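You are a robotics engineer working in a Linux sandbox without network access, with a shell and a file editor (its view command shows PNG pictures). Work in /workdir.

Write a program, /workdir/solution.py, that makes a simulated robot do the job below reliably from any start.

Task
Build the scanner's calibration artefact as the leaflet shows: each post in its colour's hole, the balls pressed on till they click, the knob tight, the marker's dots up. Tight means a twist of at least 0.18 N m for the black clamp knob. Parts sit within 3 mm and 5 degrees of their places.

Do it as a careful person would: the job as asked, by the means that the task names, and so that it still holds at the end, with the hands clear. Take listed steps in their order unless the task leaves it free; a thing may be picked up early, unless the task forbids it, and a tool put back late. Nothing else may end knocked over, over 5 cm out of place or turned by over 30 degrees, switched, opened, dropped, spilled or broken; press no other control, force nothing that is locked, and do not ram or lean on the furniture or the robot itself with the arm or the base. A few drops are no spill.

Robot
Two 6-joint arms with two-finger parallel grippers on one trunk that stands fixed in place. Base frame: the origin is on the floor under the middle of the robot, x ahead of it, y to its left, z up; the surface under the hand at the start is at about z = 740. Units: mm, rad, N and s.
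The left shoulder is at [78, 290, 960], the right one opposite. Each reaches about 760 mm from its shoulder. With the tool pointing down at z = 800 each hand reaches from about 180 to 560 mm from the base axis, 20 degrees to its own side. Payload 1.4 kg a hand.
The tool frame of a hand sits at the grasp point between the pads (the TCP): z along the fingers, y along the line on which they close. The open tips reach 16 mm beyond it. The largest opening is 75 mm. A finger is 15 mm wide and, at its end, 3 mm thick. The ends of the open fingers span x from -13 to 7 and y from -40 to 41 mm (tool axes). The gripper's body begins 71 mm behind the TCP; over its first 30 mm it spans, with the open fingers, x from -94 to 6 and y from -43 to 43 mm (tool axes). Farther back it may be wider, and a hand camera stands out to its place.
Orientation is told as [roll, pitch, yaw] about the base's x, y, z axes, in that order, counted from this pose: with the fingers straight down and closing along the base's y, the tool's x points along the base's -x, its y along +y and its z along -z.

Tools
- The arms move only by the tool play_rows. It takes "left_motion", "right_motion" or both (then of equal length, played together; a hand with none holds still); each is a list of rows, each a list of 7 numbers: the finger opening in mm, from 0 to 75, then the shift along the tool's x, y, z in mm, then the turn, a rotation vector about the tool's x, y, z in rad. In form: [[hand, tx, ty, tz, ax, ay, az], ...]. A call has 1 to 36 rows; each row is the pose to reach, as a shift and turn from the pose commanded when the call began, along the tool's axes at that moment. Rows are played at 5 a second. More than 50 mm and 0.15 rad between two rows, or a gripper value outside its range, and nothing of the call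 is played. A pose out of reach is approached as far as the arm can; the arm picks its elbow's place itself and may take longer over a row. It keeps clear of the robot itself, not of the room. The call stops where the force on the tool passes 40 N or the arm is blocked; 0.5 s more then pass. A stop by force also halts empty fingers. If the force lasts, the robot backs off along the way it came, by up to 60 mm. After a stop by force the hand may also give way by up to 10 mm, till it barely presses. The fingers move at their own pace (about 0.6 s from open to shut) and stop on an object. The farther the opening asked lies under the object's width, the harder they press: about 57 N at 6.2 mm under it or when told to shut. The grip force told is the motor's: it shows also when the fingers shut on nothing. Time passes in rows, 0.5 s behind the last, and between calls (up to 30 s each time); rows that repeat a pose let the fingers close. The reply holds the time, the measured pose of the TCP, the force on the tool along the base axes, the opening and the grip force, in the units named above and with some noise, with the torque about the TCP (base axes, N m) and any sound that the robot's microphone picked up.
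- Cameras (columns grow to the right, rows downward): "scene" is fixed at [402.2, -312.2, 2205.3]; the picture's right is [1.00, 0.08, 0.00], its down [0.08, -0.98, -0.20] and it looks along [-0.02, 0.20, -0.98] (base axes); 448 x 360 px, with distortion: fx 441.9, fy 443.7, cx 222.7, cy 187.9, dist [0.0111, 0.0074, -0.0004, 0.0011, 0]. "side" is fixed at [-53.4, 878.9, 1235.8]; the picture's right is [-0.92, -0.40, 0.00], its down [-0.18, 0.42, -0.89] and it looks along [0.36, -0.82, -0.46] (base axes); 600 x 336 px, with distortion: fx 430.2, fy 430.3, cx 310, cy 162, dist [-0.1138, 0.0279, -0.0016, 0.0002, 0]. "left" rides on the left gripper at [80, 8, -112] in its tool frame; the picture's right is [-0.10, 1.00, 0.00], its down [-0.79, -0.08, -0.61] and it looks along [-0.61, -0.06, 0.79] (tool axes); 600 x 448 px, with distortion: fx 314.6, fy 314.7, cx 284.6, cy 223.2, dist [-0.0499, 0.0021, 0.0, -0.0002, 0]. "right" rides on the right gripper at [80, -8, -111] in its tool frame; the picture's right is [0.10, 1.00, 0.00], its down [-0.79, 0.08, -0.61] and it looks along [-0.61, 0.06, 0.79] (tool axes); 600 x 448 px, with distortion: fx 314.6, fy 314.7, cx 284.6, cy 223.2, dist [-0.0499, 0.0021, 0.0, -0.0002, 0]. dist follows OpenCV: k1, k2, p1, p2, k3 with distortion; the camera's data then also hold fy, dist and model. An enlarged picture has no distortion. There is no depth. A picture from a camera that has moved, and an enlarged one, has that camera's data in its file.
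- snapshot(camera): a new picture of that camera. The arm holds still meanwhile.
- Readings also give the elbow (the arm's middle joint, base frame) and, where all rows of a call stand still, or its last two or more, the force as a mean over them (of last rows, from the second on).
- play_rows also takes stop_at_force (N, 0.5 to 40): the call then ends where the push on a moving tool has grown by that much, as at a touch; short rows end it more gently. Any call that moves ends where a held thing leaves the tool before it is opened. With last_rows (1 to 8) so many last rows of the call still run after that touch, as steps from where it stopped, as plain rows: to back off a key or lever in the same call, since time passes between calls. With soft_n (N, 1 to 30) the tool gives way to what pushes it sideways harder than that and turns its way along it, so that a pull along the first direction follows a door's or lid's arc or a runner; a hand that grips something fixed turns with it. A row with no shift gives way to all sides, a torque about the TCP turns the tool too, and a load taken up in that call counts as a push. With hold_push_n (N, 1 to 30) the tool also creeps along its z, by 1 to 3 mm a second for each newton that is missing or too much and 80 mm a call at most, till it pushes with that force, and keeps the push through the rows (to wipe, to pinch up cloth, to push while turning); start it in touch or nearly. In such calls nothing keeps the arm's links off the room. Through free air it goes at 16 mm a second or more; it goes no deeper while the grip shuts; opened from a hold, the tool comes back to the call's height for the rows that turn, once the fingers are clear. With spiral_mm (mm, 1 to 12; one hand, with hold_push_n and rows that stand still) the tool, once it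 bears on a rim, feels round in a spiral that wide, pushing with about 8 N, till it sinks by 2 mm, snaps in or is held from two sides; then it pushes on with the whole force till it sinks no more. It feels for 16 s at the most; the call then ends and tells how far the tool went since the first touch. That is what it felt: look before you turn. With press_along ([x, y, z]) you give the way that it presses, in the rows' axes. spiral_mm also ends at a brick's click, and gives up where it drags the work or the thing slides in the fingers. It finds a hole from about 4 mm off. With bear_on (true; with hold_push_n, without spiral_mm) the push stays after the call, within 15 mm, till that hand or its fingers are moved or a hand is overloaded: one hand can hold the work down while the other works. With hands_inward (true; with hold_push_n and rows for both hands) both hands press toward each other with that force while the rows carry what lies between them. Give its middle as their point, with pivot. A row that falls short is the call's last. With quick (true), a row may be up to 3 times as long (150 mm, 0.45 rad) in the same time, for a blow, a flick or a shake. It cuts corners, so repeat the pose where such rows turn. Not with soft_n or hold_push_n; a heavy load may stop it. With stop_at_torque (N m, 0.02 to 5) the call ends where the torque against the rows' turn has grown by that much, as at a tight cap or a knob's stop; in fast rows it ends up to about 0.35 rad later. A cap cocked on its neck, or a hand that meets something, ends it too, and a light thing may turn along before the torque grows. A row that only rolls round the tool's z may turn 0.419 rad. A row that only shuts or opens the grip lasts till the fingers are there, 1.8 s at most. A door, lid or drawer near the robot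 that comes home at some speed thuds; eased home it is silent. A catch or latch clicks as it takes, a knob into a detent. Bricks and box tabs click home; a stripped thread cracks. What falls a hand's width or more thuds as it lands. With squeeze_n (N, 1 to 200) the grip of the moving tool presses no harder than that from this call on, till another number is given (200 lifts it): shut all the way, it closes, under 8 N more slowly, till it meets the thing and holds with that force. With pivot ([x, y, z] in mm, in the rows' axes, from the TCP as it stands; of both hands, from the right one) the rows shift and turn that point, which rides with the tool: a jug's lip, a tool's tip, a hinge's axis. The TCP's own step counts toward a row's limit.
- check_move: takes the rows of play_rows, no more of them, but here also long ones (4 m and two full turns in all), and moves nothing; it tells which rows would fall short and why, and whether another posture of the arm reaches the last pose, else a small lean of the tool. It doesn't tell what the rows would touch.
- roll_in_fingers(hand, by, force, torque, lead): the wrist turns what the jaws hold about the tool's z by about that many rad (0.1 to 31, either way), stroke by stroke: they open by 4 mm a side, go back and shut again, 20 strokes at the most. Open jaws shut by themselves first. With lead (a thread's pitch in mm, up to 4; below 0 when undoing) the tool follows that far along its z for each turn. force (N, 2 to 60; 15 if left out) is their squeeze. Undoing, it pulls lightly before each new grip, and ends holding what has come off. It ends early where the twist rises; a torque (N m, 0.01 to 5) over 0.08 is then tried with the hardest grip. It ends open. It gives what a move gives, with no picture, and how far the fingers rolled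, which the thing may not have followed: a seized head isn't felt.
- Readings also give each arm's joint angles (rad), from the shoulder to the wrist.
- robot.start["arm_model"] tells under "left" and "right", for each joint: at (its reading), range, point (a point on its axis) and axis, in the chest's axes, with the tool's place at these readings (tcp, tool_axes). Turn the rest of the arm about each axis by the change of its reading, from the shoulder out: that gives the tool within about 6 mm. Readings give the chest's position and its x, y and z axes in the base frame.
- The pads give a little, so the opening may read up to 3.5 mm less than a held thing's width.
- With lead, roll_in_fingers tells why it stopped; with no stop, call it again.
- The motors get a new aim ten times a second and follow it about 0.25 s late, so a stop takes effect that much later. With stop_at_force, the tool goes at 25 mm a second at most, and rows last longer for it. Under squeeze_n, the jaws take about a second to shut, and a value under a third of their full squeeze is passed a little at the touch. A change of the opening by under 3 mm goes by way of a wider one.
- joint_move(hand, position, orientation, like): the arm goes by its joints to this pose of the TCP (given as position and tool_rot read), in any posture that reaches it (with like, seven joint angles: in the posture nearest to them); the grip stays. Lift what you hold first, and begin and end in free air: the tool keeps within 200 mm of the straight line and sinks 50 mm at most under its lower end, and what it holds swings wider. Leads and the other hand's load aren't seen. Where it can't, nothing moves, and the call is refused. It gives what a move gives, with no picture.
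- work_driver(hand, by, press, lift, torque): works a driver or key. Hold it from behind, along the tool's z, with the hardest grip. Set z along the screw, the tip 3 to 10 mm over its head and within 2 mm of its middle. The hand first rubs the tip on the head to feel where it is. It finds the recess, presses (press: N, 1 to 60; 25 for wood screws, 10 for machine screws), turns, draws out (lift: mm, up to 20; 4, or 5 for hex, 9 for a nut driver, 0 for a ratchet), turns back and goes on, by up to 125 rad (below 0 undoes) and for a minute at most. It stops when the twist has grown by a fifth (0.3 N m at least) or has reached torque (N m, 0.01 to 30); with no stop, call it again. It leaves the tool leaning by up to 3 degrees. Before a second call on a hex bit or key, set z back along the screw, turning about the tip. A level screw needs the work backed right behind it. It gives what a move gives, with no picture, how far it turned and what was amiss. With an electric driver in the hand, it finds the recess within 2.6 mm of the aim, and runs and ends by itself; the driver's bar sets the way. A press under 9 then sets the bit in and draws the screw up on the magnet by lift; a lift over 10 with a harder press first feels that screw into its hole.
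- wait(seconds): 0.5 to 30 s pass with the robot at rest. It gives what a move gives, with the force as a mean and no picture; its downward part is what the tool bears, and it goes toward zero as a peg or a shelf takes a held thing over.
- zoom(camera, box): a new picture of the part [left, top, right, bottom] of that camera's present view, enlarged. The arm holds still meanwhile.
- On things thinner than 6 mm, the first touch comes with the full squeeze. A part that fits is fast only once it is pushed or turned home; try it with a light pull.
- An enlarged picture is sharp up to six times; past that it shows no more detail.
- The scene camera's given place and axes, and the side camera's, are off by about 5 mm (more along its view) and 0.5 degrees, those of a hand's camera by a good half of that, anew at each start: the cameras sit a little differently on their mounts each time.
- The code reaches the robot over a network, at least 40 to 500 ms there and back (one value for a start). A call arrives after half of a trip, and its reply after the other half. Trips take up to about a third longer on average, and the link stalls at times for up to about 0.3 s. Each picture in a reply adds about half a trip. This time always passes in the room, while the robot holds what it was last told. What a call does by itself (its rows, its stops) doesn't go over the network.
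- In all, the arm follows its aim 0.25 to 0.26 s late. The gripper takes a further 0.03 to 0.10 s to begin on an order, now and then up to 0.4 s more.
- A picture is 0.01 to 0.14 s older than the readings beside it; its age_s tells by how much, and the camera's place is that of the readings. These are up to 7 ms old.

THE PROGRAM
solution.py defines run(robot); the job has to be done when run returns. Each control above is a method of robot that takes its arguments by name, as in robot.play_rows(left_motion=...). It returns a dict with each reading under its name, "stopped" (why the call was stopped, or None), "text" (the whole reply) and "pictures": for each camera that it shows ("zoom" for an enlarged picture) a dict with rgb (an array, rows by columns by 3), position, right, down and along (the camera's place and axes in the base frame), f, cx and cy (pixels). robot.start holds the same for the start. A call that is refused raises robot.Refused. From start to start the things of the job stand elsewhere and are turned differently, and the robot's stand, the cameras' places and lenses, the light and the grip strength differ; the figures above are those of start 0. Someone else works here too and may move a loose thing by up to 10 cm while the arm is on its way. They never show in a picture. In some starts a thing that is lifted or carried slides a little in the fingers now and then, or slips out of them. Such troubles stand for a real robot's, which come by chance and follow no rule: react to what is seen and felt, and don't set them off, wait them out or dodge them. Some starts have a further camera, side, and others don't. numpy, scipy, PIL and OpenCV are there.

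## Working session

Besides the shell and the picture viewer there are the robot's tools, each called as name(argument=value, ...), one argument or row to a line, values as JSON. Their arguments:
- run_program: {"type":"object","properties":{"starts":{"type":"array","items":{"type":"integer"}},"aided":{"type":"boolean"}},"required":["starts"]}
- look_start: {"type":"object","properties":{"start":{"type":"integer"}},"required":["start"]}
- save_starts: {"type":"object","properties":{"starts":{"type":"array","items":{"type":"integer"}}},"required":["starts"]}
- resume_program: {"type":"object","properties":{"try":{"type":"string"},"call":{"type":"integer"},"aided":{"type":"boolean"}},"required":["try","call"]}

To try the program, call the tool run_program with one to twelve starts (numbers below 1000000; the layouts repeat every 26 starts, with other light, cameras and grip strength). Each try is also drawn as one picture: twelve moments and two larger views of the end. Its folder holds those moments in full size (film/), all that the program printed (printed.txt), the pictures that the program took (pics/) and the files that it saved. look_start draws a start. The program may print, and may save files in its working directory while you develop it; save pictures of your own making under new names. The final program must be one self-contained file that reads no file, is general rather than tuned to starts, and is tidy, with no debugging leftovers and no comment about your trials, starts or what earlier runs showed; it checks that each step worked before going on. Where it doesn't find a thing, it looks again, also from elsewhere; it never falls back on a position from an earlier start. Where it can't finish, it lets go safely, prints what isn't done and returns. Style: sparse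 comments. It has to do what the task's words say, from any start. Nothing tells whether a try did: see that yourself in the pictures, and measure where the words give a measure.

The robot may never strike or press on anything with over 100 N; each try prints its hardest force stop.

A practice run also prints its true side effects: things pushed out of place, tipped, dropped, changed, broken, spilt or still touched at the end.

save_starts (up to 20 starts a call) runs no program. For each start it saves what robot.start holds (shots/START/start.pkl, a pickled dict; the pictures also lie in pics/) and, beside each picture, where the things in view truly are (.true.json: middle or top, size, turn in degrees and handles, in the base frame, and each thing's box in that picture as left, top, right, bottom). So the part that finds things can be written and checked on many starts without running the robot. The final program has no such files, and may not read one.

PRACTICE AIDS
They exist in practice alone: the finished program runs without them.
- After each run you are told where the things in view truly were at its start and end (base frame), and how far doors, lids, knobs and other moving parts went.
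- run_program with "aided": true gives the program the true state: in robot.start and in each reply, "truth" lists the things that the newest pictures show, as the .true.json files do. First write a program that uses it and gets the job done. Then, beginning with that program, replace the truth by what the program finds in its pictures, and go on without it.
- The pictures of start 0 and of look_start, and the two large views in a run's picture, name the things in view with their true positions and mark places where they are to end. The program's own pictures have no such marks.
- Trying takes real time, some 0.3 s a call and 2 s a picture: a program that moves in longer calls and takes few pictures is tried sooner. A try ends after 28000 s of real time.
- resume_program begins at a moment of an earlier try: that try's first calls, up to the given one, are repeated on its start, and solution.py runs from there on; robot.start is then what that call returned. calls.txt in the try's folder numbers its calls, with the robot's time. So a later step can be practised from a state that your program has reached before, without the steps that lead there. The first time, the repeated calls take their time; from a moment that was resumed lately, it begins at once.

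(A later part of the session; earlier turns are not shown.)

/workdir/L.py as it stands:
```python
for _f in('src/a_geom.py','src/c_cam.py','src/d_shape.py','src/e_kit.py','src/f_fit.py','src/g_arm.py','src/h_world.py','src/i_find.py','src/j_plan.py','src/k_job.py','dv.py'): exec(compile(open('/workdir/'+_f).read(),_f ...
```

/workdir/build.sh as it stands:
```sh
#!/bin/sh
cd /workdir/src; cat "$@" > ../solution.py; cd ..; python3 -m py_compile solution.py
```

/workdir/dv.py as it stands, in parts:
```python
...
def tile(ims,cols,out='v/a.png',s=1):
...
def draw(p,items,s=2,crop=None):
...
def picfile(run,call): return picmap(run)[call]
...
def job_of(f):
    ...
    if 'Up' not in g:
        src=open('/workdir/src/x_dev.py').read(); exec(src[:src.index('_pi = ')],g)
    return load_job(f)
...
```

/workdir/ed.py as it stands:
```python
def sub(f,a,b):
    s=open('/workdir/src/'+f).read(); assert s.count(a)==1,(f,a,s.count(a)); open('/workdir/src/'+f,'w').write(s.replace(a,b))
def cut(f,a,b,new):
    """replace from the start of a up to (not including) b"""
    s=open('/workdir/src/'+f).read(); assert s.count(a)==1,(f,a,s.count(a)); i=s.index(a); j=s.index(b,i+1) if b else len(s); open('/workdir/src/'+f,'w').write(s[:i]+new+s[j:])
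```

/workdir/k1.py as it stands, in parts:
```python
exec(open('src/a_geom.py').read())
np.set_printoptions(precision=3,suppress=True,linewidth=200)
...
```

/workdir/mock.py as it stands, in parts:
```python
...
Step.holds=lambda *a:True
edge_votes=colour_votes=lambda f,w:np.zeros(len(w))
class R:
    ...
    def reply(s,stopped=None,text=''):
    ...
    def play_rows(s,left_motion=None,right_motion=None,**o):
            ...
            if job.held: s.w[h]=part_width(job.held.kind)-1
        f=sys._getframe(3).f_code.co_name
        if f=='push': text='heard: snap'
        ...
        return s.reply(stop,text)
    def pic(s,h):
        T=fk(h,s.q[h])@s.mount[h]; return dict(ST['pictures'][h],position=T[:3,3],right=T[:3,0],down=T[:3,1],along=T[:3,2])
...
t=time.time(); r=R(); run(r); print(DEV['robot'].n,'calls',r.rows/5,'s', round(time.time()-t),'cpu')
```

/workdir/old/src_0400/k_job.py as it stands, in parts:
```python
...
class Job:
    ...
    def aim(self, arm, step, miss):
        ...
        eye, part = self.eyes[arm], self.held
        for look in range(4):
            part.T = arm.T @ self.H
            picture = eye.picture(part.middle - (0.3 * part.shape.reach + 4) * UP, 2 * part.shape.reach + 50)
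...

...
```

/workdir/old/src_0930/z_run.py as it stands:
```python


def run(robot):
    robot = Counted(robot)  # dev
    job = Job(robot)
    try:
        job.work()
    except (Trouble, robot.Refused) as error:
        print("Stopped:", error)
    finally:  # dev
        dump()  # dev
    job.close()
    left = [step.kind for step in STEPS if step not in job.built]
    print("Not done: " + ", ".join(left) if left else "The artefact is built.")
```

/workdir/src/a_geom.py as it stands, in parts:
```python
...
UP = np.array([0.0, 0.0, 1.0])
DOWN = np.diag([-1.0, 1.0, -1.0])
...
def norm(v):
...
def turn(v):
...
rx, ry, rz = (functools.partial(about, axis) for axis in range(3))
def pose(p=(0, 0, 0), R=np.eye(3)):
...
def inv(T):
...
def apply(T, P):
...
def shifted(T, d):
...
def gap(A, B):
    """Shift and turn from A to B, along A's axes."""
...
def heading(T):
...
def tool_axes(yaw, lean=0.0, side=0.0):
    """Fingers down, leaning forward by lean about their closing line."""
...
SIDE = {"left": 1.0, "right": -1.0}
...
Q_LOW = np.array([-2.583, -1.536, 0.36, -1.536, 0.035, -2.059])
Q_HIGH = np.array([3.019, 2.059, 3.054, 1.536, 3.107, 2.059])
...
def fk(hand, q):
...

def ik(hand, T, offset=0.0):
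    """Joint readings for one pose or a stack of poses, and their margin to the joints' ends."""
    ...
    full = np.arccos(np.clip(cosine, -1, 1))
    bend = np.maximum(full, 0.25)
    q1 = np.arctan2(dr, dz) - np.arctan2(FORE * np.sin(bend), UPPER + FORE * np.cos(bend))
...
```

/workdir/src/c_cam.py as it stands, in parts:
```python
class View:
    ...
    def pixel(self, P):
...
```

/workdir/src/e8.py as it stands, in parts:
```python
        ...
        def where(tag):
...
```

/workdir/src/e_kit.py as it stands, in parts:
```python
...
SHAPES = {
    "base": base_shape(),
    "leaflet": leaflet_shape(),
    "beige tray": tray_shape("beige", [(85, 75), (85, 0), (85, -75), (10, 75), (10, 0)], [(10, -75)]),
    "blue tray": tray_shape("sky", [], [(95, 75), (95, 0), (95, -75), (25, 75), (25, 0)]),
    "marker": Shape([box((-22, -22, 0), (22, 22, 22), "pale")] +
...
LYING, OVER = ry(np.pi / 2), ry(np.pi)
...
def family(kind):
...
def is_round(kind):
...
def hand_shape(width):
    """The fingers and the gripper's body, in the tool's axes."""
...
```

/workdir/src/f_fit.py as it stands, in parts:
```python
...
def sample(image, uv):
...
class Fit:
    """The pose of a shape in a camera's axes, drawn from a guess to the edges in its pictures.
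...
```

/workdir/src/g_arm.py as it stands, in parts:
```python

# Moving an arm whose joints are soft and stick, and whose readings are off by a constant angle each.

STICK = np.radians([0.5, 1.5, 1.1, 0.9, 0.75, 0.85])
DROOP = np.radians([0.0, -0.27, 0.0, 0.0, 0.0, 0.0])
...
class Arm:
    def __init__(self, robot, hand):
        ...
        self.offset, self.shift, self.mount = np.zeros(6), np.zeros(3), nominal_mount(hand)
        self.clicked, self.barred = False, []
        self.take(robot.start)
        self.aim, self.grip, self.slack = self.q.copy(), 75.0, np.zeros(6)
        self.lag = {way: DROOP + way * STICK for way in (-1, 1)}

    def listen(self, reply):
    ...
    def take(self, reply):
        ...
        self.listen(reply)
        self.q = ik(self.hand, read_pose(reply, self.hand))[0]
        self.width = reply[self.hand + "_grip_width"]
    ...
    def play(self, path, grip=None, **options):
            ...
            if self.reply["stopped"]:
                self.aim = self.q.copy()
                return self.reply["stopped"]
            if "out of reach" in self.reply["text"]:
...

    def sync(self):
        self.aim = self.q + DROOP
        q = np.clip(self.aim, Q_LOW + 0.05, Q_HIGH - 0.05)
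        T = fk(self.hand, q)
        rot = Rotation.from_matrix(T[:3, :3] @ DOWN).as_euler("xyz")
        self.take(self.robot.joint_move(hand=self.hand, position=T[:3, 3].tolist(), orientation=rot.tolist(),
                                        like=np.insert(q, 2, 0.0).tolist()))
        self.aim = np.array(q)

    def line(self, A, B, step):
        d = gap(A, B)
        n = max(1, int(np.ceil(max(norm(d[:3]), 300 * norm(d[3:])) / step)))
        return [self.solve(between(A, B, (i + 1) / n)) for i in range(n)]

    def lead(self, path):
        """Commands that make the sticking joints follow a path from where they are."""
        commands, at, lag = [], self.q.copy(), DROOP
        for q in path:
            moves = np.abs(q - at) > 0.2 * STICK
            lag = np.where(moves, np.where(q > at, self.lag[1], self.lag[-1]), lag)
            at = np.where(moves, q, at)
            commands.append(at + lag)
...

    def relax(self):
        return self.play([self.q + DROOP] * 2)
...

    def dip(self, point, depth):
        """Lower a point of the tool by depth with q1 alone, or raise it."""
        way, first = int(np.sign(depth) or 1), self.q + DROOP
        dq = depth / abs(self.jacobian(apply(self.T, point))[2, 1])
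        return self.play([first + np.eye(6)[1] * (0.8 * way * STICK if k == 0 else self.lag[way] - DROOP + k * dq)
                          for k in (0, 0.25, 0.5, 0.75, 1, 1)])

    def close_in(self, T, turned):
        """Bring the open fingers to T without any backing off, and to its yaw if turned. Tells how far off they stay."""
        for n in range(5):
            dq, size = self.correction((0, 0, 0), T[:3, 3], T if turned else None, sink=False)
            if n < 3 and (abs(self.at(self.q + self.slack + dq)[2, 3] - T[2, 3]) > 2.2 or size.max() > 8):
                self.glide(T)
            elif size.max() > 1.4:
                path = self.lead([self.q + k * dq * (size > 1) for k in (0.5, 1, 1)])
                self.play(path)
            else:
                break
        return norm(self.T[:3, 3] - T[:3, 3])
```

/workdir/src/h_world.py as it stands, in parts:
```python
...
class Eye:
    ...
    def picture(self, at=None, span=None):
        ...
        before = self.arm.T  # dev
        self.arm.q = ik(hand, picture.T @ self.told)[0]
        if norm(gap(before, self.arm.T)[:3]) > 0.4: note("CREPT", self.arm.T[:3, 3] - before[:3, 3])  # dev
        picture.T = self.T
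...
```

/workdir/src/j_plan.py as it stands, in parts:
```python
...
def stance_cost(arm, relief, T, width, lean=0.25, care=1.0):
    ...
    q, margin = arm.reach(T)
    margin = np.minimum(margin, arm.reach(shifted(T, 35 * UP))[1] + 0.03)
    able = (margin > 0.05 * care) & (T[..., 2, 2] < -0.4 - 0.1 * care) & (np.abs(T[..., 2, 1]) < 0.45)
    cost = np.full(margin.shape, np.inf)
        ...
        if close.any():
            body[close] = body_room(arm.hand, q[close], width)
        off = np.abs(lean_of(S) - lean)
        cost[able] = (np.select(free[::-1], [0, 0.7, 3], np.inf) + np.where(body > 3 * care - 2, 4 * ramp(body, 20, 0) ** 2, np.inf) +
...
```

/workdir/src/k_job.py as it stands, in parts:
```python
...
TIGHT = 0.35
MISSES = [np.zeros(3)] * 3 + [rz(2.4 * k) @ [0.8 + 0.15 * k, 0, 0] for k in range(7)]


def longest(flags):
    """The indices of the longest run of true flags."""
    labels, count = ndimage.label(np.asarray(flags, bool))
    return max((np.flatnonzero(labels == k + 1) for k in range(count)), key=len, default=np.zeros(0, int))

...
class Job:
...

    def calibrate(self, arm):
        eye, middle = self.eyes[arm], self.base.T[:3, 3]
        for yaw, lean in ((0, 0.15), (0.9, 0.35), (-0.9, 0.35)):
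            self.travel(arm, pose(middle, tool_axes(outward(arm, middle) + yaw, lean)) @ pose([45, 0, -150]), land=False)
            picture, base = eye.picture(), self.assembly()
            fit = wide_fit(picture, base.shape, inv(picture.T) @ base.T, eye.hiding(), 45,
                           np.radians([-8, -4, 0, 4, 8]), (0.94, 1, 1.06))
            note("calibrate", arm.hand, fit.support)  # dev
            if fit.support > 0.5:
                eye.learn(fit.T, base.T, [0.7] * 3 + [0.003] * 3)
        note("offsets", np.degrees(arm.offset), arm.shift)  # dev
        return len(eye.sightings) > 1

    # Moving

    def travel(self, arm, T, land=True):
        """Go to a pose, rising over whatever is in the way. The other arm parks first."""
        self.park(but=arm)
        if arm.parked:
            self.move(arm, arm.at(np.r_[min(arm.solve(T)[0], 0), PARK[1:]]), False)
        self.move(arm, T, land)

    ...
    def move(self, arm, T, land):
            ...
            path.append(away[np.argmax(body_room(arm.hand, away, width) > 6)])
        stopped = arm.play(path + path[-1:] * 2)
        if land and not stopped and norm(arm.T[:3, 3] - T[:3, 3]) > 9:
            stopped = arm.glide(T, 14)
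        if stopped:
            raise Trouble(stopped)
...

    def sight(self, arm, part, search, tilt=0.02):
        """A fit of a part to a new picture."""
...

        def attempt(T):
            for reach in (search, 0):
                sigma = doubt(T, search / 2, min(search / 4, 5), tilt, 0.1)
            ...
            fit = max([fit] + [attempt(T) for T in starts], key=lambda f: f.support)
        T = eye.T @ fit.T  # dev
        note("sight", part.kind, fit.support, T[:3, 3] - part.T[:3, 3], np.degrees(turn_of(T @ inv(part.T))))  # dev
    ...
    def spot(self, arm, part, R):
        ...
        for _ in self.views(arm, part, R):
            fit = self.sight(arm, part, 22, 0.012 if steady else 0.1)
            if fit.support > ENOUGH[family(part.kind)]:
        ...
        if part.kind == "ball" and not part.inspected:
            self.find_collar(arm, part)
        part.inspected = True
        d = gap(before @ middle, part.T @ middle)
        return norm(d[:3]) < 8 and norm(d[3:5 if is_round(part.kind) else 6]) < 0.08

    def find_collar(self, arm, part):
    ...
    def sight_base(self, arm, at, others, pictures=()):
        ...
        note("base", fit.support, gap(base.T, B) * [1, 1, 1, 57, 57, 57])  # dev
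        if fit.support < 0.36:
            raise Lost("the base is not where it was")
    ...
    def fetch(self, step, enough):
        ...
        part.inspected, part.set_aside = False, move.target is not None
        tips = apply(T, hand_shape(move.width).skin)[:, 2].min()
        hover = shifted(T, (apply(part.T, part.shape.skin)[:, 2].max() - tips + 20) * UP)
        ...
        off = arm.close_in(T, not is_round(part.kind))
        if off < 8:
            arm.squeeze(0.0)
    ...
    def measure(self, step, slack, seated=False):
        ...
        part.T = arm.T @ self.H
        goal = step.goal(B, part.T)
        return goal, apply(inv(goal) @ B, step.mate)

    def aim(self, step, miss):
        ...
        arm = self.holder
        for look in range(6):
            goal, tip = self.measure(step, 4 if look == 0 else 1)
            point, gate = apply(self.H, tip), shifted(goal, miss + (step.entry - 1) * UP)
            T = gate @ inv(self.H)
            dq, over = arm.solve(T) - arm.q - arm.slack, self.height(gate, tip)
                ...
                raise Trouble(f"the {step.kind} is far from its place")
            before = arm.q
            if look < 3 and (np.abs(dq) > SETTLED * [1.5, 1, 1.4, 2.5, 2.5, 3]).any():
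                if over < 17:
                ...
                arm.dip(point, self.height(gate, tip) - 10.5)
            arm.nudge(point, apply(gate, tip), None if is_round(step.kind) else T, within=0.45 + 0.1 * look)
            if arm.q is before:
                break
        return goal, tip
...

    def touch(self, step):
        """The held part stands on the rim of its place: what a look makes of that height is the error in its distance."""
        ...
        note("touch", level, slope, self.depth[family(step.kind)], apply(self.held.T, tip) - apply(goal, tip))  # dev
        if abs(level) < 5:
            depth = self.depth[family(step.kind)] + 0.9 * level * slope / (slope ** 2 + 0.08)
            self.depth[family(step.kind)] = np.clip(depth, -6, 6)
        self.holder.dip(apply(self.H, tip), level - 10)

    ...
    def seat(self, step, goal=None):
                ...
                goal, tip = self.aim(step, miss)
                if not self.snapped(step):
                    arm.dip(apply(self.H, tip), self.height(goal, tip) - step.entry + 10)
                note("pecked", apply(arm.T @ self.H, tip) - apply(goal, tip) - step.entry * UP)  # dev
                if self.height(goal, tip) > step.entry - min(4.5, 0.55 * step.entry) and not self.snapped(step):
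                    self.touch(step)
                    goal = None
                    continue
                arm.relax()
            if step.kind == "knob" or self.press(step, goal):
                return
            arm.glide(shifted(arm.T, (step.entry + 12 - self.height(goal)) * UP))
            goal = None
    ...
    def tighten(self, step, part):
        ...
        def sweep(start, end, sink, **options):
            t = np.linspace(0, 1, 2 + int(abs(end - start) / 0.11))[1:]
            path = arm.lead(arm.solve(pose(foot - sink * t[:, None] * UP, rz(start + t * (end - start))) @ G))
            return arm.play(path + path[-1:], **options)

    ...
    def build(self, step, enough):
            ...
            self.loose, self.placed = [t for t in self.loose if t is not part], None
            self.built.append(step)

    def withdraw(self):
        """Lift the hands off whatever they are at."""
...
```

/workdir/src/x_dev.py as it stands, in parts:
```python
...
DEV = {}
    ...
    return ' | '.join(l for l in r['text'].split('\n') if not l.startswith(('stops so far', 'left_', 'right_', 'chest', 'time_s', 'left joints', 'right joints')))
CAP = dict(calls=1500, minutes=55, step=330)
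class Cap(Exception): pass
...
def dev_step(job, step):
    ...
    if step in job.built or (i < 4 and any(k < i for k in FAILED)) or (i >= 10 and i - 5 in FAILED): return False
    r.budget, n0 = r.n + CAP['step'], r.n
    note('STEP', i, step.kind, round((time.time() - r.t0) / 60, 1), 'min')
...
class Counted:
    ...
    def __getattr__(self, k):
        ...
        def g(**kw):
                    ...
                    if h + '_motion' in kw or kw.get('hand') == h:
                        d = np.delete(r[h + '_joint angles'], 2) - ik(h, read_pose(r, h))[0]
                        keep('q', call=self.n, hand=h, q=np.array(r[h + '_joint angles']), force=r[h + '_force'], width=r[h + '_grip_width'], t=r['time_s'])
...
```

```bash
cd /workdir && mkdir -p bak && cp -r src bak/src_1430 && cat > /tmp/e.py <<'E'
exec(open('/workdir/ed.py').read())
sub('a_geom.py','def ik(hand, T, offset=0.0):','def ik(hand, T, offset=0.0, least_bend=0.25):')
sub('a_geom.py','np.maximum(full, 0.25)','np.maximum(full, least_bend)')
f='g_arm.py'
sub(f,'''        self.clicked, self.barred = False, []
''','''        self.clicked, self.adrift, self.barred = False, False, []
''')
sub(f,'''        self.lag = {way: DROOP + way * STICK for way in (-1, 1)}
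''','''        self.lag = {way: way * STICK for way in (-1, 1)}
''')
sub(f,'self.q = ik(self.hand, read_pose(reply, self.hand))[0]','self.q = ik(self.hand, read_pose(reply, self.hand), least_bend=0)[0]')
sub(f,'''                self.aim = self.q.copy()
                return''','''                self.aim, self.adrift = self.q.copy(), True
                return''')
cut(f,'    def sync(self):','    def line(','''    def sync(self):
        """Rows count from the commanded pose; a move by the joints to where the arm is makes that pose known again."""
        q = np.clip(self.q + DROOP, Q_LOW + 0.03, Q_HIGH - 0.03)
        T = fk(self.hand, q)
        rot = Rotation.from_matrix(T[:3, :3] @ DOWN).as_euler("xyz")
        before = self.q  # dev
        try:
            self.take(self.robot.joint_move(hand=self.hand, position=T[:3, 3].tolist(), orientation=rot.tolist(),
                                            like=np.insert(q, 2, 0.0).tolist()))
            self.aim, self.adrift = q, False
        except self.robot.Refused as error:
            note("SYNC REFUSED", str(error)[:150])  # dev
            self.adrift = True
        if np.abs(before - self.q).max() > 0.01: note("SYNC MOVED", np.degrees(self.q - before))  # dev

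    def steer(self, path, **options):
        if self.adrift:
            self.sync()
        return self.play([q + DROOP for q in path], **options)

''')
cut(f,'    def lead(self, path):','    def relax(self):','''    def follow(self, path, **options):
        """Lead the sticking joints along a path, and leave them unloaded at its end, lest they creep on."""
        commands, at, lag = [], self.q.copy(), 0.0
        for q in path:
            moves = np.abs(q - at) > 0.2 * STICK
            lag = np.where(moves, np.where(q > at, self.lag[1], self.lag[-1]), lag)
            at = np.where(moves, q, at)
            commands.append(at + lag)
        return self.steer([self.q + 0.8 * (commands[0] - path[0])] + commands + [commands[-1]] * 2 + [at], **options)

    def glide(self, T, step=8.0):
        return self.follow([q - self.slack for q in self.line(self.T, T, step)])

    def trim(self, dq):
        """Move single joints a little: each backs off, then comes at its goal from one side; q1 from above."""
        way = np.sign(dq)
        way[1] = abs(way[1])
        goal = self.q + self.slack + dq + np.where(way, way * PLAY, -self.slack)
        last = goal + (way > 0) * self.lag[1] + (way < 0) * self.lag[-1]
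        self.steer([last - k * way * STICK for k in (3, 3, 2, 1, 0, 0, 0)] + [goal])
        keep('trim', hand=self.hand, way=way, err=self.q - goal, lag=last - goal, call=DEV['robot'].n)  # dev
        for side, lag in self.lag.items():
            lag += 0.2 * (way == side) * np.clip(goal - self.q, -0.5 * STICK, 0.5 * STICK)
            lag[:] = side * np.clip(side * lag, 0.5 * STICK, 1.5 * STICK)

    def push(self, point, force, shake=1.0, roll=0.8):
        """Press straight down on point; the wrist shakes so that friction takes no side force."""
        q = self.q - force / 0.88 * self.jacobian(point)[2] / STIFFNESS
        wrist = shake * STICK * [0, 0, 0, 1, 1, roll]
        beats = [q + k * wrist * [1, 1, 1, a, b, b] for k in (1.7, 1.4, 1.1) for a, b in ((1, 1), (-1, 1), (-1, -1), (1, -1))]
        return self.steer([(self.q + q) / 2, q] + (beats if shake else []) + [q, q])

''')
cut(f,'    def dip(self, point, depth):',None,'''    def dip(self, point, depth):
        """Lower a point of the tool by depth with q1 alone, or raise it."""
        way = int(np.sign(depth) or 1)
        dq = depth / abs(self.jacobian(apply(self.T, point))[2, 1])
        steps = [0.8 * way * STICK[1], *(self.lag[way][1] + dq * np.array([0.25, 0.5, 0.75, 1, 1, 1])), dq]
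        return self.steer([self.q + np.eye(6)[1] * step for step in steps])

    def close_in(self, T, turned, rise=0.0):
        """Line the open fingers up at rise over T, to its yaw if turned, and lower them. Tells how far off they stay."""
        over = shifted(T, rise * UP)
        for n in range(5):
            dq, size = self.correction((0, 0, 0), over[:3, 3], T if turned else None, sink=False)
            if n < 3 and (abs(self.at(self.q + self.slack + dq)[2, 3] - over[2, 3]) > 2.5 + 0.3 * rise or size.max() > 8):
                self.glide(over)
            elif size.max() > 1.6 + 0.3 * n:
                self.follow([self.q + k * dq * (size > 1.2) for k in (0.5, 1)])
            else:
                break
        for _ in range(2):
            if abs(T[2, 3] - self.T[2, 3]) > 2.5:
                self.glide(shifted(self.T, (T[2, 3] - self.T[2, 3]) * UP), 4)
        return norm(self.T[:3, 3] - T[:3, 3])
''')
sub('h_world.py','ik(hand, picture.T @ self.told)[0]','ik(hand, picture.T @ self.told, least_bend=0)[0]')
sub('h_world.py','if norm(gap(before, self.arm.T)[:3]) > 0.4: note("CREPT", self.arm.T[:3, 3] - before[:3, 3])  # dev','if norm(gap(before, self.arm.T)[:3]) > 0.7: note("CREPT", self.arm.T[:3, 3] - before[:3, 3])  # dev')
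f='j_plan.py'
sub(f,'''    margin = np.minimum(margin, arm.reach(shifted(T, 35 * UP))[1] + 0.03)
''','''    raised, spare = arm.reach(shifted(T, 35 * UP))
    margin = np.minimum(margin, spare + 0.03)
''')
sub(f,'''            body[close] = body_room(arm.hand, q[close], width)
''','''            body[close] = np.minimum(body_room(arm.hand, q[close], width), body_room(arm.hand, raised[able][close], width) + 2)
''')
f='k_job.py'
cut(f,'    def calibrate(self, arm):','    # Moving','''    def calibrate(self, arm):
        eye, base, seen = self.eyes[arm], self.assembly(), 0
        tray = max(self.fixed[1:], key=lambda t: SIDE[arm.hand] * t.middle[1])
        for thing, yaw, lean in ((tray, -0.6, 0.1), (tray, 0.6, 0.25), (base, 0, 0.15), (base, 0.9, 0.35), (base, -0.9, 0.35)):
            middle = thing.T[:3, 3]
            self.travel(arm, pose(middle, tool_axes(outward(arm, middle) + yaw, lean)) @ pose([45, 0, -150]), land=False)
            picture = eye.picture()
            fit = wide_fit(picture, thing.shape, inv(picture.T) @ thing.T, eye.hiding(self.loose), 45,
                           np.radians([-8, -4, 0, 4, 8]), (0.94, 1, 1.06))
            note("calibrate", arm.hand, thing.kind, fit.support, gap(thing.T, eye.T @ fit.T) * [1, 1, 1, 57, 57, 57])  # dev
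            if fit.support > 0.5:
                eye.learn(fit.T, thing.T, [0.7] * 3 + [0.003] * 3 if thing is base else [1.5] * 3 + [0.01] * 3)
                seen += thing is base
        note("offsets", np.degrees(arm.offset), arm.shift)  # dev
        return seen > 1

''')
sub(f,'''        if arm.parked:
            self.move(''','''        if arm.parked:
            arm.sync()
            self.move(''')
sub(f,'''        stopped = arm.play(path + path[-1:] * 2)
        if land and not stopped and norm(arm.T[:3, 3] - T[:3, 3]) > 9:
            stopped = arm.glide(T, 14)
''','''        stopped = arm.steer(path + path[-1:] * 2)
        if not stopped and (np.abs(arm.aim - DROOP - arm.q) > 1.6 * STICK).any():
            note("ADRIFT", np.degrees(arm.aim - DROOP - arm.q))  # dev
            arm.sync()
        if land and not stopped and norm(arm.T[:3, 3] - T[:3, 3]) > 9:
            stopped = arm.glide(T, 14)
''')
cut(f,'        def attempt(T):\n            for reach in (search, 0):','        T = eye.T @ fit.T  # dev','''        def attempt(T, tilt):
            for reach in (search, 0):
                sigma = doubt(T, search / 2, min(search / 4, 5), tilt, 0.1)
                fit = Fit([picture], part.shape, inv(eye.T) @ T, sigma, others, reach)
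                T = eye.T @ fit.T
            return fit

        fit = attempt(part.T, tilt)
        if may_lean and fit.support < ENOUGH[family(part.kind)] + 0.15:
            starts = [middle @ pose(R=turn(v)) @ inv(middle) @ part.T for v in 0.14 * np.vstack([np.eye(3), -np.eye(3)])]
            leaning = max((attempt(T, 0.1) for T in starts), key=lambda f: f.support)
            fit = leaning if leaning.support > fit.support + 0.1 * (tilt < 0.05) else fit
''')
sub(f,'def sight(self, arm, part, search, tilt=0.02):','def sight(self, arm, part, search, tilt=0.02, may_lean=False):')
sub(f,'self.sight(arm, part, 22, 0.012 if steady else 0.1)','self.sight(arm, part, 22, 0.012 if steady else 0.1, part.kind != "ball")')
sub(f,'''            self.find_collar(arm, part)
        part.inspected = True
''','''            self.find_collar(arm, part)
        if part.kind == "marker" and dots_amiss(fit):
            part.T = part.T @ middle @ pose(R=OVER) @ inv(middle)
        part.inspected = True
''')
open('/workdir/src/h_world.py','a').write('''

def dots_amiss(fit):
    """Whether the marker's large face in view is the other one than the fit has it."""
    picture, eye = fit.pictures[0], inv(fit.T)[:3, 3]
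    if abs(eye[2] - 11) < 25:
        return False
    dots, gaps = (apply(fit.T, [(x, y, 22 * (eye[2] > 11)) for x in at for y in at]) for at in ((-12.9, 0, 12.9), (-6.45, 6.45)))
    dark, light = (np.median(sample(picture.smooth, picture.pixel(P)[None]).mean(-1)) for P in (dots, gaps))
    note("dots", dark, light, eye[2] > 11)  # dev
    return (light > 1.2 * dark) != (eye[2] > 11)
''')
sub(f,'if fit.support < 0.36:','if fit.support < 0.32:')
cut(f,'        tips = apply(T, hand_shape(move.width).skin)','        if off < 8:','''        tips, heights = apply(T, hand_shape(move.width).skin)[:, 2].min(), apply(part.T, part.shape.skin)[:, 2]
        hover, rise = shifted(T, (heights.max() - tips + 20) * UP), np.clip(8 + heights.min() - tips, 0, 7)
        self.travel(arm, hover)
        arm.settle(arm.solve(hover))
        arm.glide(shifted(T, rise * UP))
        fit = self.sight(arm, part, 6)
        if fit.support > 0.8 * ENOUGH[family(part.kind)] and fit.count > 25:
            part.T = self.eyes[arm].T @ fit.T
        T = part.T @ move.grip
        note("around", gap(shifted(T, rise * UP), arm.T) * [1, 1, 1, 57, 57, 57], fit.count)  # dev
        if norm((T - arm.T)[:2, 3]) > 8:
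            arm.glide(shifted(arm.T, 15 * UP))
        off = arm.close_in(T, not is_round(part.kind), rise)
''')
sub(f,'''        for look in range(6):
            goal, tip = self.measure(step, 4 if look == 0 else 1)''','''        for look in range(4):
            goal, tip = self.measure(step, 4 if look == 0 else 1)''')
sub(f,'''            point, gate = apply(self.H, tip), shifted(goal, miss + (step.entry - 1) * UP)
''','''            aside = rz(heading(arm.T) + np.pi) @ [*miss, 0]
            point, gate = apply(self.H, tip), shifted(goal, aside + (step.entry - 1) * UP)
''')
sub(f,'''            before = arm.q
            if look < 3 and''','''            before = arm.q
            if look < 2 and''')
sub(f,'''None if is_round(step.kind) else T, within=0.45 + 0.1 * look)
            if arm.q is before:
                break''','''None if is_round(step.kind) else T, within=AIM[family(step.kind)] + 0.05 * look)
            if norm(gap(arm.at(before), arm.at(arm.q))[:3]) < 5 * AIM[family(step.kind)]:
                break''')
cut(f,'MISSES = ','\n\n\ndef longest','''AIM = {"block": 0.5, "marker": 0.45, "knob": 0.4, "post": 0.6, "ball": 0.8}
# Pictures misjudge most along their line of sight, so further tries go mainly forward and back.
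MISSES = [(0, 0), (0, 0), (1.2, 0), (-1.2, 0), (0, 1), (0, -1), (2.4, 0), (-2.4, 0), (1.2, 1), (-1.2, -1), (1.2, -1), (-1.2, 1)]''')
sub(f,'''        if abs(level) < 5:
            depth = self.depth[family(step.kind)] + 0.9 * level * slope / (slope ** 2 + 0.08)
            self.depth[family(step.kind)] = np.clip(depth, -6, 6)
''','''        if abs(level) < 3:
            depth = self.depth[family(step.kind)] + 0.4 * level * slope / (slope ** 2 + 0.08)
            self.depth[family(step.kind)] = np.clip(depth, -3, 3)
''')
cut(f,'                if not self.snapped(step):\n                    arm.dip','                    self.touch(step)','''                if not self.snapped(step):
                    arm.dip(apply(self.H, tip), self.height(goal, tip) - step.entry + 10)
                note("pecked", apply(arm.T @ self.H, tip) - apply(goal, tip) - step.entry * UP)  # dev
                dev_rel(self, step, goal, "pecked")  # dev
                if self.outside(step, goal, tip):
                    arm.push(apply(arm.T @ self.H, tip), 4)
                    note("shaken", apply(arm.T @ self.H, tip) - apply(goal, tip) - step.entry * UP)  # dev
                    dev_rel(self, step, goal, "shaken")  # dev
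                    arm.relax()
                if self.outside(step, goal, tip):
''')
sub(f,'''    def touch(self, step):''','''    def outside(self, step, goal, tip):
        return self.height(goal, tip) > step.entry - min(4.5, 0.6 * step.entry) and not self.snapped(step)

    def touch(self, step):''')
sub(f,'''        goal = step.goal(B, part.T)
        return goal''','''        goal = step.goal(B, part.T)
        dev_rel(self, step, goal, "seated" if seated else "look")  # dev
        return goal''')
sub(f,'''            path = arm.lead(arm.solve(pose(foot - sink * t[:, None] * UP, rz(start + t * (end - start))) @ G))
            return arm.play(path + path[-1:], **options)''','''            return arm.follow(arm.solve(pose(foot - sink * t[:, None] * UP, rz(start + t * (end - start))) @ G), **options)''')
sub(f,'''            self.built.append(step)
''','''            self.built.append(step)
            keep("final", step=STEPS.index(step), truth=tru(step.kind), base=tru("base"), call=DEV["robot"].n)  # dev
''')
open('/workdir/src/x_dev.py','a').write('''def dev_rel(job, step, goal, what):
    arm = job.holder; T = arm.T @ job.H; m = SHAPES[step.kind].middle
    keep('rel', what=what, step=STEPS.index(step), call=DEV['robot'].n, T=T, goal=goal, cam=job.eyes[arm].T, tool=arm.T, truth=tru(step.kind), base=tru('base'), depth=job.depth[family(step.kind)], hand=arm.hand)
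''')
sub('x_dev.py','ik(h, read_pose(r, h))[0]','ik(h, read_pose(r, h), least_bend=0)[0]')
sub('x_dev.py','CAP = dict(calls=1500, minutes=55, step=330)','CAP = dict(calls=1500, minutes=48, step=300)')
E
python3 /tmp/e.py && grep -n "lead(\|\.lag\|MISSES\|miss" src/g_arm.py src/k_job.py | cut -c1-170
```

```text
src/g_arm.py:33:        self.lag = {way: way * STICK for way in (-1, 1)}
src/g_arm.py:143:            lag = np.where(moves, np.where(q > at, self.lag[1], self.lag[-1]), lag)
src/g_arm.py:156:        last = goal + (way > 0) * self.lag[1] + (way < 0) * self.lag[-1]
src/g_arm.py:159:        for side, lag in self.lag.items():
src/g_arm.py:210:        steps = [0.8 * way * STICK[1], *(self.lag[way][1] + dq * np.array([0.25, 0.5, 0.75, 1, 1, 1])), dq]
src/k_job.py:38:MISSES = [(0, 0), (0, 0), (1.2, 0), (-1.2, 0), (0, 1), (0, -1), (2.4, 0), (-2.4, 0), (1.2, 1), (-1.2, -1), (1.2, -1), (-1.2, 1)]
src/k_job.py:127:            misses = sum(t.kind == kind and norm(t.middle - thing.middle) < 14 for t in self.ghosts)
src/k_job.py:128:            found.append((score * 0.6 ** misses, thing))
src/k_job.py:243:        if part.kind == "marker" and dots_amiss(fit):
src/k_job.py:400:            raise Trouble(f"the fingers missed the {part.kind}")
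src/k_job.py:459:    def aim(self, step, miss):
src/k_job.py:464:            aside = rz(heading(arm.T) + np.pi) @ [*miss, 0]
src/k_job.py:534:        for miss in MISSES:
src/k_job.py:536:                goal, tip = self.aim(step, miss)
src/k_job.py:612:                raise Trouble("the fingers missed the knob")
```

```bash
cd /workdir && python3 - <<'E'
s=open('mock.py').read()
s=s.replace("    def pic(s,h):","""    def joint_move(s,hand,position,orientation,like):
        s.cmd[hand]=pose(position,Rotation.from_euler('xyz',orientation).as_matrix()@DOWN); return s.reply()
    def pic(s,h):""").replace("sys._getframe(3)","sys._getframe(4)").replace("edge_votes=colour","dots_amiss=lambda f:False\nFit.count=99\nedge_votes=colour")
open('mock.py','w').write(s)
E
./build.sh $(cat lib.txt) z_run.py && (time python3 mock.py 0) 2>&1 | tail -12; cat > /tmp/t.py <<'E'
exec(open('/workdir/L.py').read())
ims=[]
for run,ck,calls in (('026_start0','trouble747',(773,775,777,779,784,786,788,790)),):
    job=job_of(run+'/'+ck)
    for c in calls:
        f=picfile(run,c); hand='left' if 'left' in f else 'right'; arm=job.arms[hand=='right']; eye=job.eyes[arm]
        p=pic(f,eye.cast); arm.q=ik(hand,p.T@eye.told)[0]; p.T=eye.T
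        tray=max(job.fixed[1:],key=lambda t:SIDE[hand]*t.middle[1])
        oth=eye.hiding(job.loose)
        fit=wide_fit(p,tray.shape,inv(p.T)@tray.T,oth,45,np.radians([-8,-4,0,4,8]),(0.94,1,1.06))
        print(c,hand,round(fit.support,2),fit.count,gap(tray.T,eye.T@fit.T)*[1,1,1,57,57,57])
        ims.append(draw(p,[(tray.shape,fit.T,oth,(255,0,255))],1))
tile(ims,4,s=0.6)
E
python3 /tmp/t.py
```

```text
0:33 1:35 2:29 3:FAILED(StepCap) 4:30 5:34 6:34 7:34 8:28 9:29 10:35 11:32 12:35 13:35 14:36 Not done: knob
798 calls 1250.1 s 72 cpu

real	1m12.662s
user	1m10.756s
sys	0m1.973s
773 left 0.71 185 [-11.16   7.2   -5.01   1.39   1.22  -1.15]
775 left 0.79 62 [-8.56 10.73 -2.8   1.6   1.55 -0.85]
777 left 0.76 141 [-2.19  5.88  0.85  1.07  0.34 -0.98]
779 left 0.87 22 [0.57 4.56 2.38 3.83 0.04 0.94]
784 right 0.87 132 [-6.07 -9.06 -9.34 -0.26  1.79  0.23]
786 right 0.76 31 [-3.48 -9.94 -5.75  0.26  1.31  0.31]
788 right 0.85 125 [ 0.84 -4.61 -3.67  0.3   0.5   0.51]
790 right 0.86 30 [ 10.81  -1.21 -20.08   0.63  -1.27   0.29]
```

View /workdir/v/a.png

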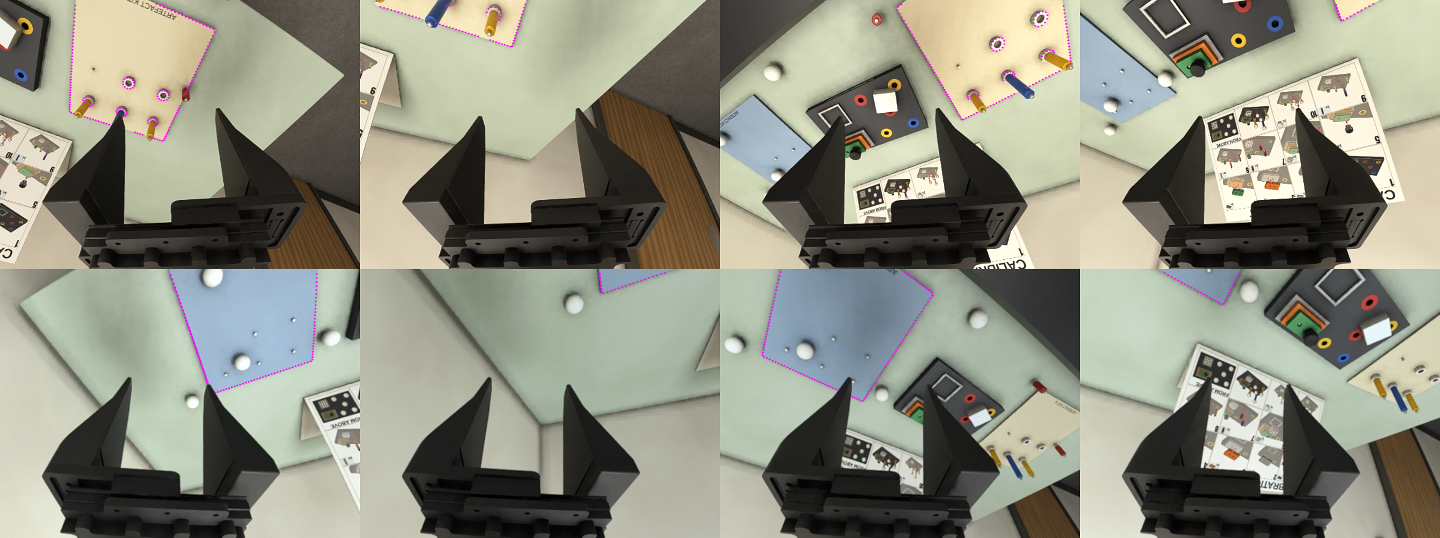

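```bash
cd /workdir && grep -n "stroke\|pecked\|shaken\|TROUBLE" /tmp/mock/notes.txt | sed -n 4,14p | cut -c1-150; cat > /tmp/e.py <<'E'
exec(open('/workdir/ed.py').read())
f='k_job.py'
sub(f,'((tray, -0.6, 0.1), (tray, 0.6, 0.25), (base, 0, 0.15), (base, 0.9, 0.35), (base, -0.9, 0.35))','((base, 0, 0.15), (base, 0.9, 0.35), (base, -0.9, 0.35), (tray, -0.6, 0.1), (tray, 0.6, 0.25))')
sub(f,'            if fit.support > 0.5:\n                eye.learn','            if fit.support > 0.5 and fit.count > 70:\n                eye.learn')
sub(f,'note("calibrate", arm.hand, thing.kind, fit.support,','note("calibrate", arm.hand, thing.kind, fit.support, fit.count,')
E
python3 /tmp/e.py; grep -n "def tighten" -A45 src/k_job.py | tail -22
```

```text
102:[147] pecked [-2.24  1.39 -8.64]
107:[159] stroke 221.86 0.00 [0. 0. 0.] None
111:[168] stroke 221.86 221.86 [0. 0. 0.] None
115:[176] stroke -0.14 443.71 [0. 0. 0.] the torque grew
119:[184] stroke -0.14 460.90 [0. 0. 0.] the torque grew
123:[192] stroke -0.14 478.09 [0. 0. 0.] the torque grew
127:[200] stroke -0.14 495.28 [0. 0. 0.] the torque grew
131:[208] stroke -0.14 512.47 [0. 0. 0.] the torque grew
135:[216] stroke -0.14 529.65 [0. 0. 0.] the torque grew
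139:[224] stroke -0.14 546.84 [0. 0. 0.] the torque grew
143:[232] stroke -0.14 564.03 [0. 0. 0.] the torque grew
611-            if abs(arm.width - part_width("knob")) > 4:
612-                raise Trouble("the fingers missed the knob")
613-            stopped = sweep(first, last, 3.0, stop_at_torque=TIGHT)
614-            now = (first + last) / 2 + wrap(heading(arm.T @ inv(G)) - (first + last) / 2)
615-            note("stroke", np.degrees(first - now), np.degrees(turned), arm.reply[arm.hand + "_torque"], stopped)  # dev
616-            turned += max(first - now, 0.3)
617-            stops = stops + 1 if "torque" in (stopped or "") and rise < 3 else 0
618-            if stops > 1 and first - now < 0.6:
619-                self.let_go(arm, "knob")
620-                part.T = goal
621-                return arm
622-            arm.relax()
623-            arm.squeeze(50)
624-            sweep(now, first, 0.0)
625-        raise Trouble("the knob does not get tight")
626-
627-    # The job
628-
629-    def place(self, step, enough):
630-        """Take a part to its place and let it go, or else to a rest on its way there."""
631-        goal = None
632-        if not self.held:
```

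```bash
cd /workdir && cat > /tmp/e.py <<'E'
exec(open('/workdir/ed.py').read())
f='k_job.py'
sub(f,'''stops + 1 if "torque" in (stopped or "") and rise < 3 else 0
            if stops > 1 and''','''stops + 1 if "torque" in (stopped or "") else 0
            if stops > 1 + (rise > 3) and''')
sub(f,'turned += max(first - now, 0.3)','turned += max(first - now, 0.5)')
sub('x_dev.py',"r.n + CAP['step'], r.n","r.n + CAP['step'] + 100 * (i == 3), r.n")
sub('x_dev.py','minutes=48, step=300','minutes=48, step=260')
E
python3 /tmp/e.py; ./build.sh $(cat lib.txt) z_run.py && timeout 100 python3 mock.py 3 2>&1 | tail -5
```

```text
0:35 1:35 2:29 3:78 4:28 5:33 6:30 7:29 8:30 9:29 10:35 11:36 12:36 13:31 14:35 The artefact is built.
562 calls 882.0 s 72 cpu
```

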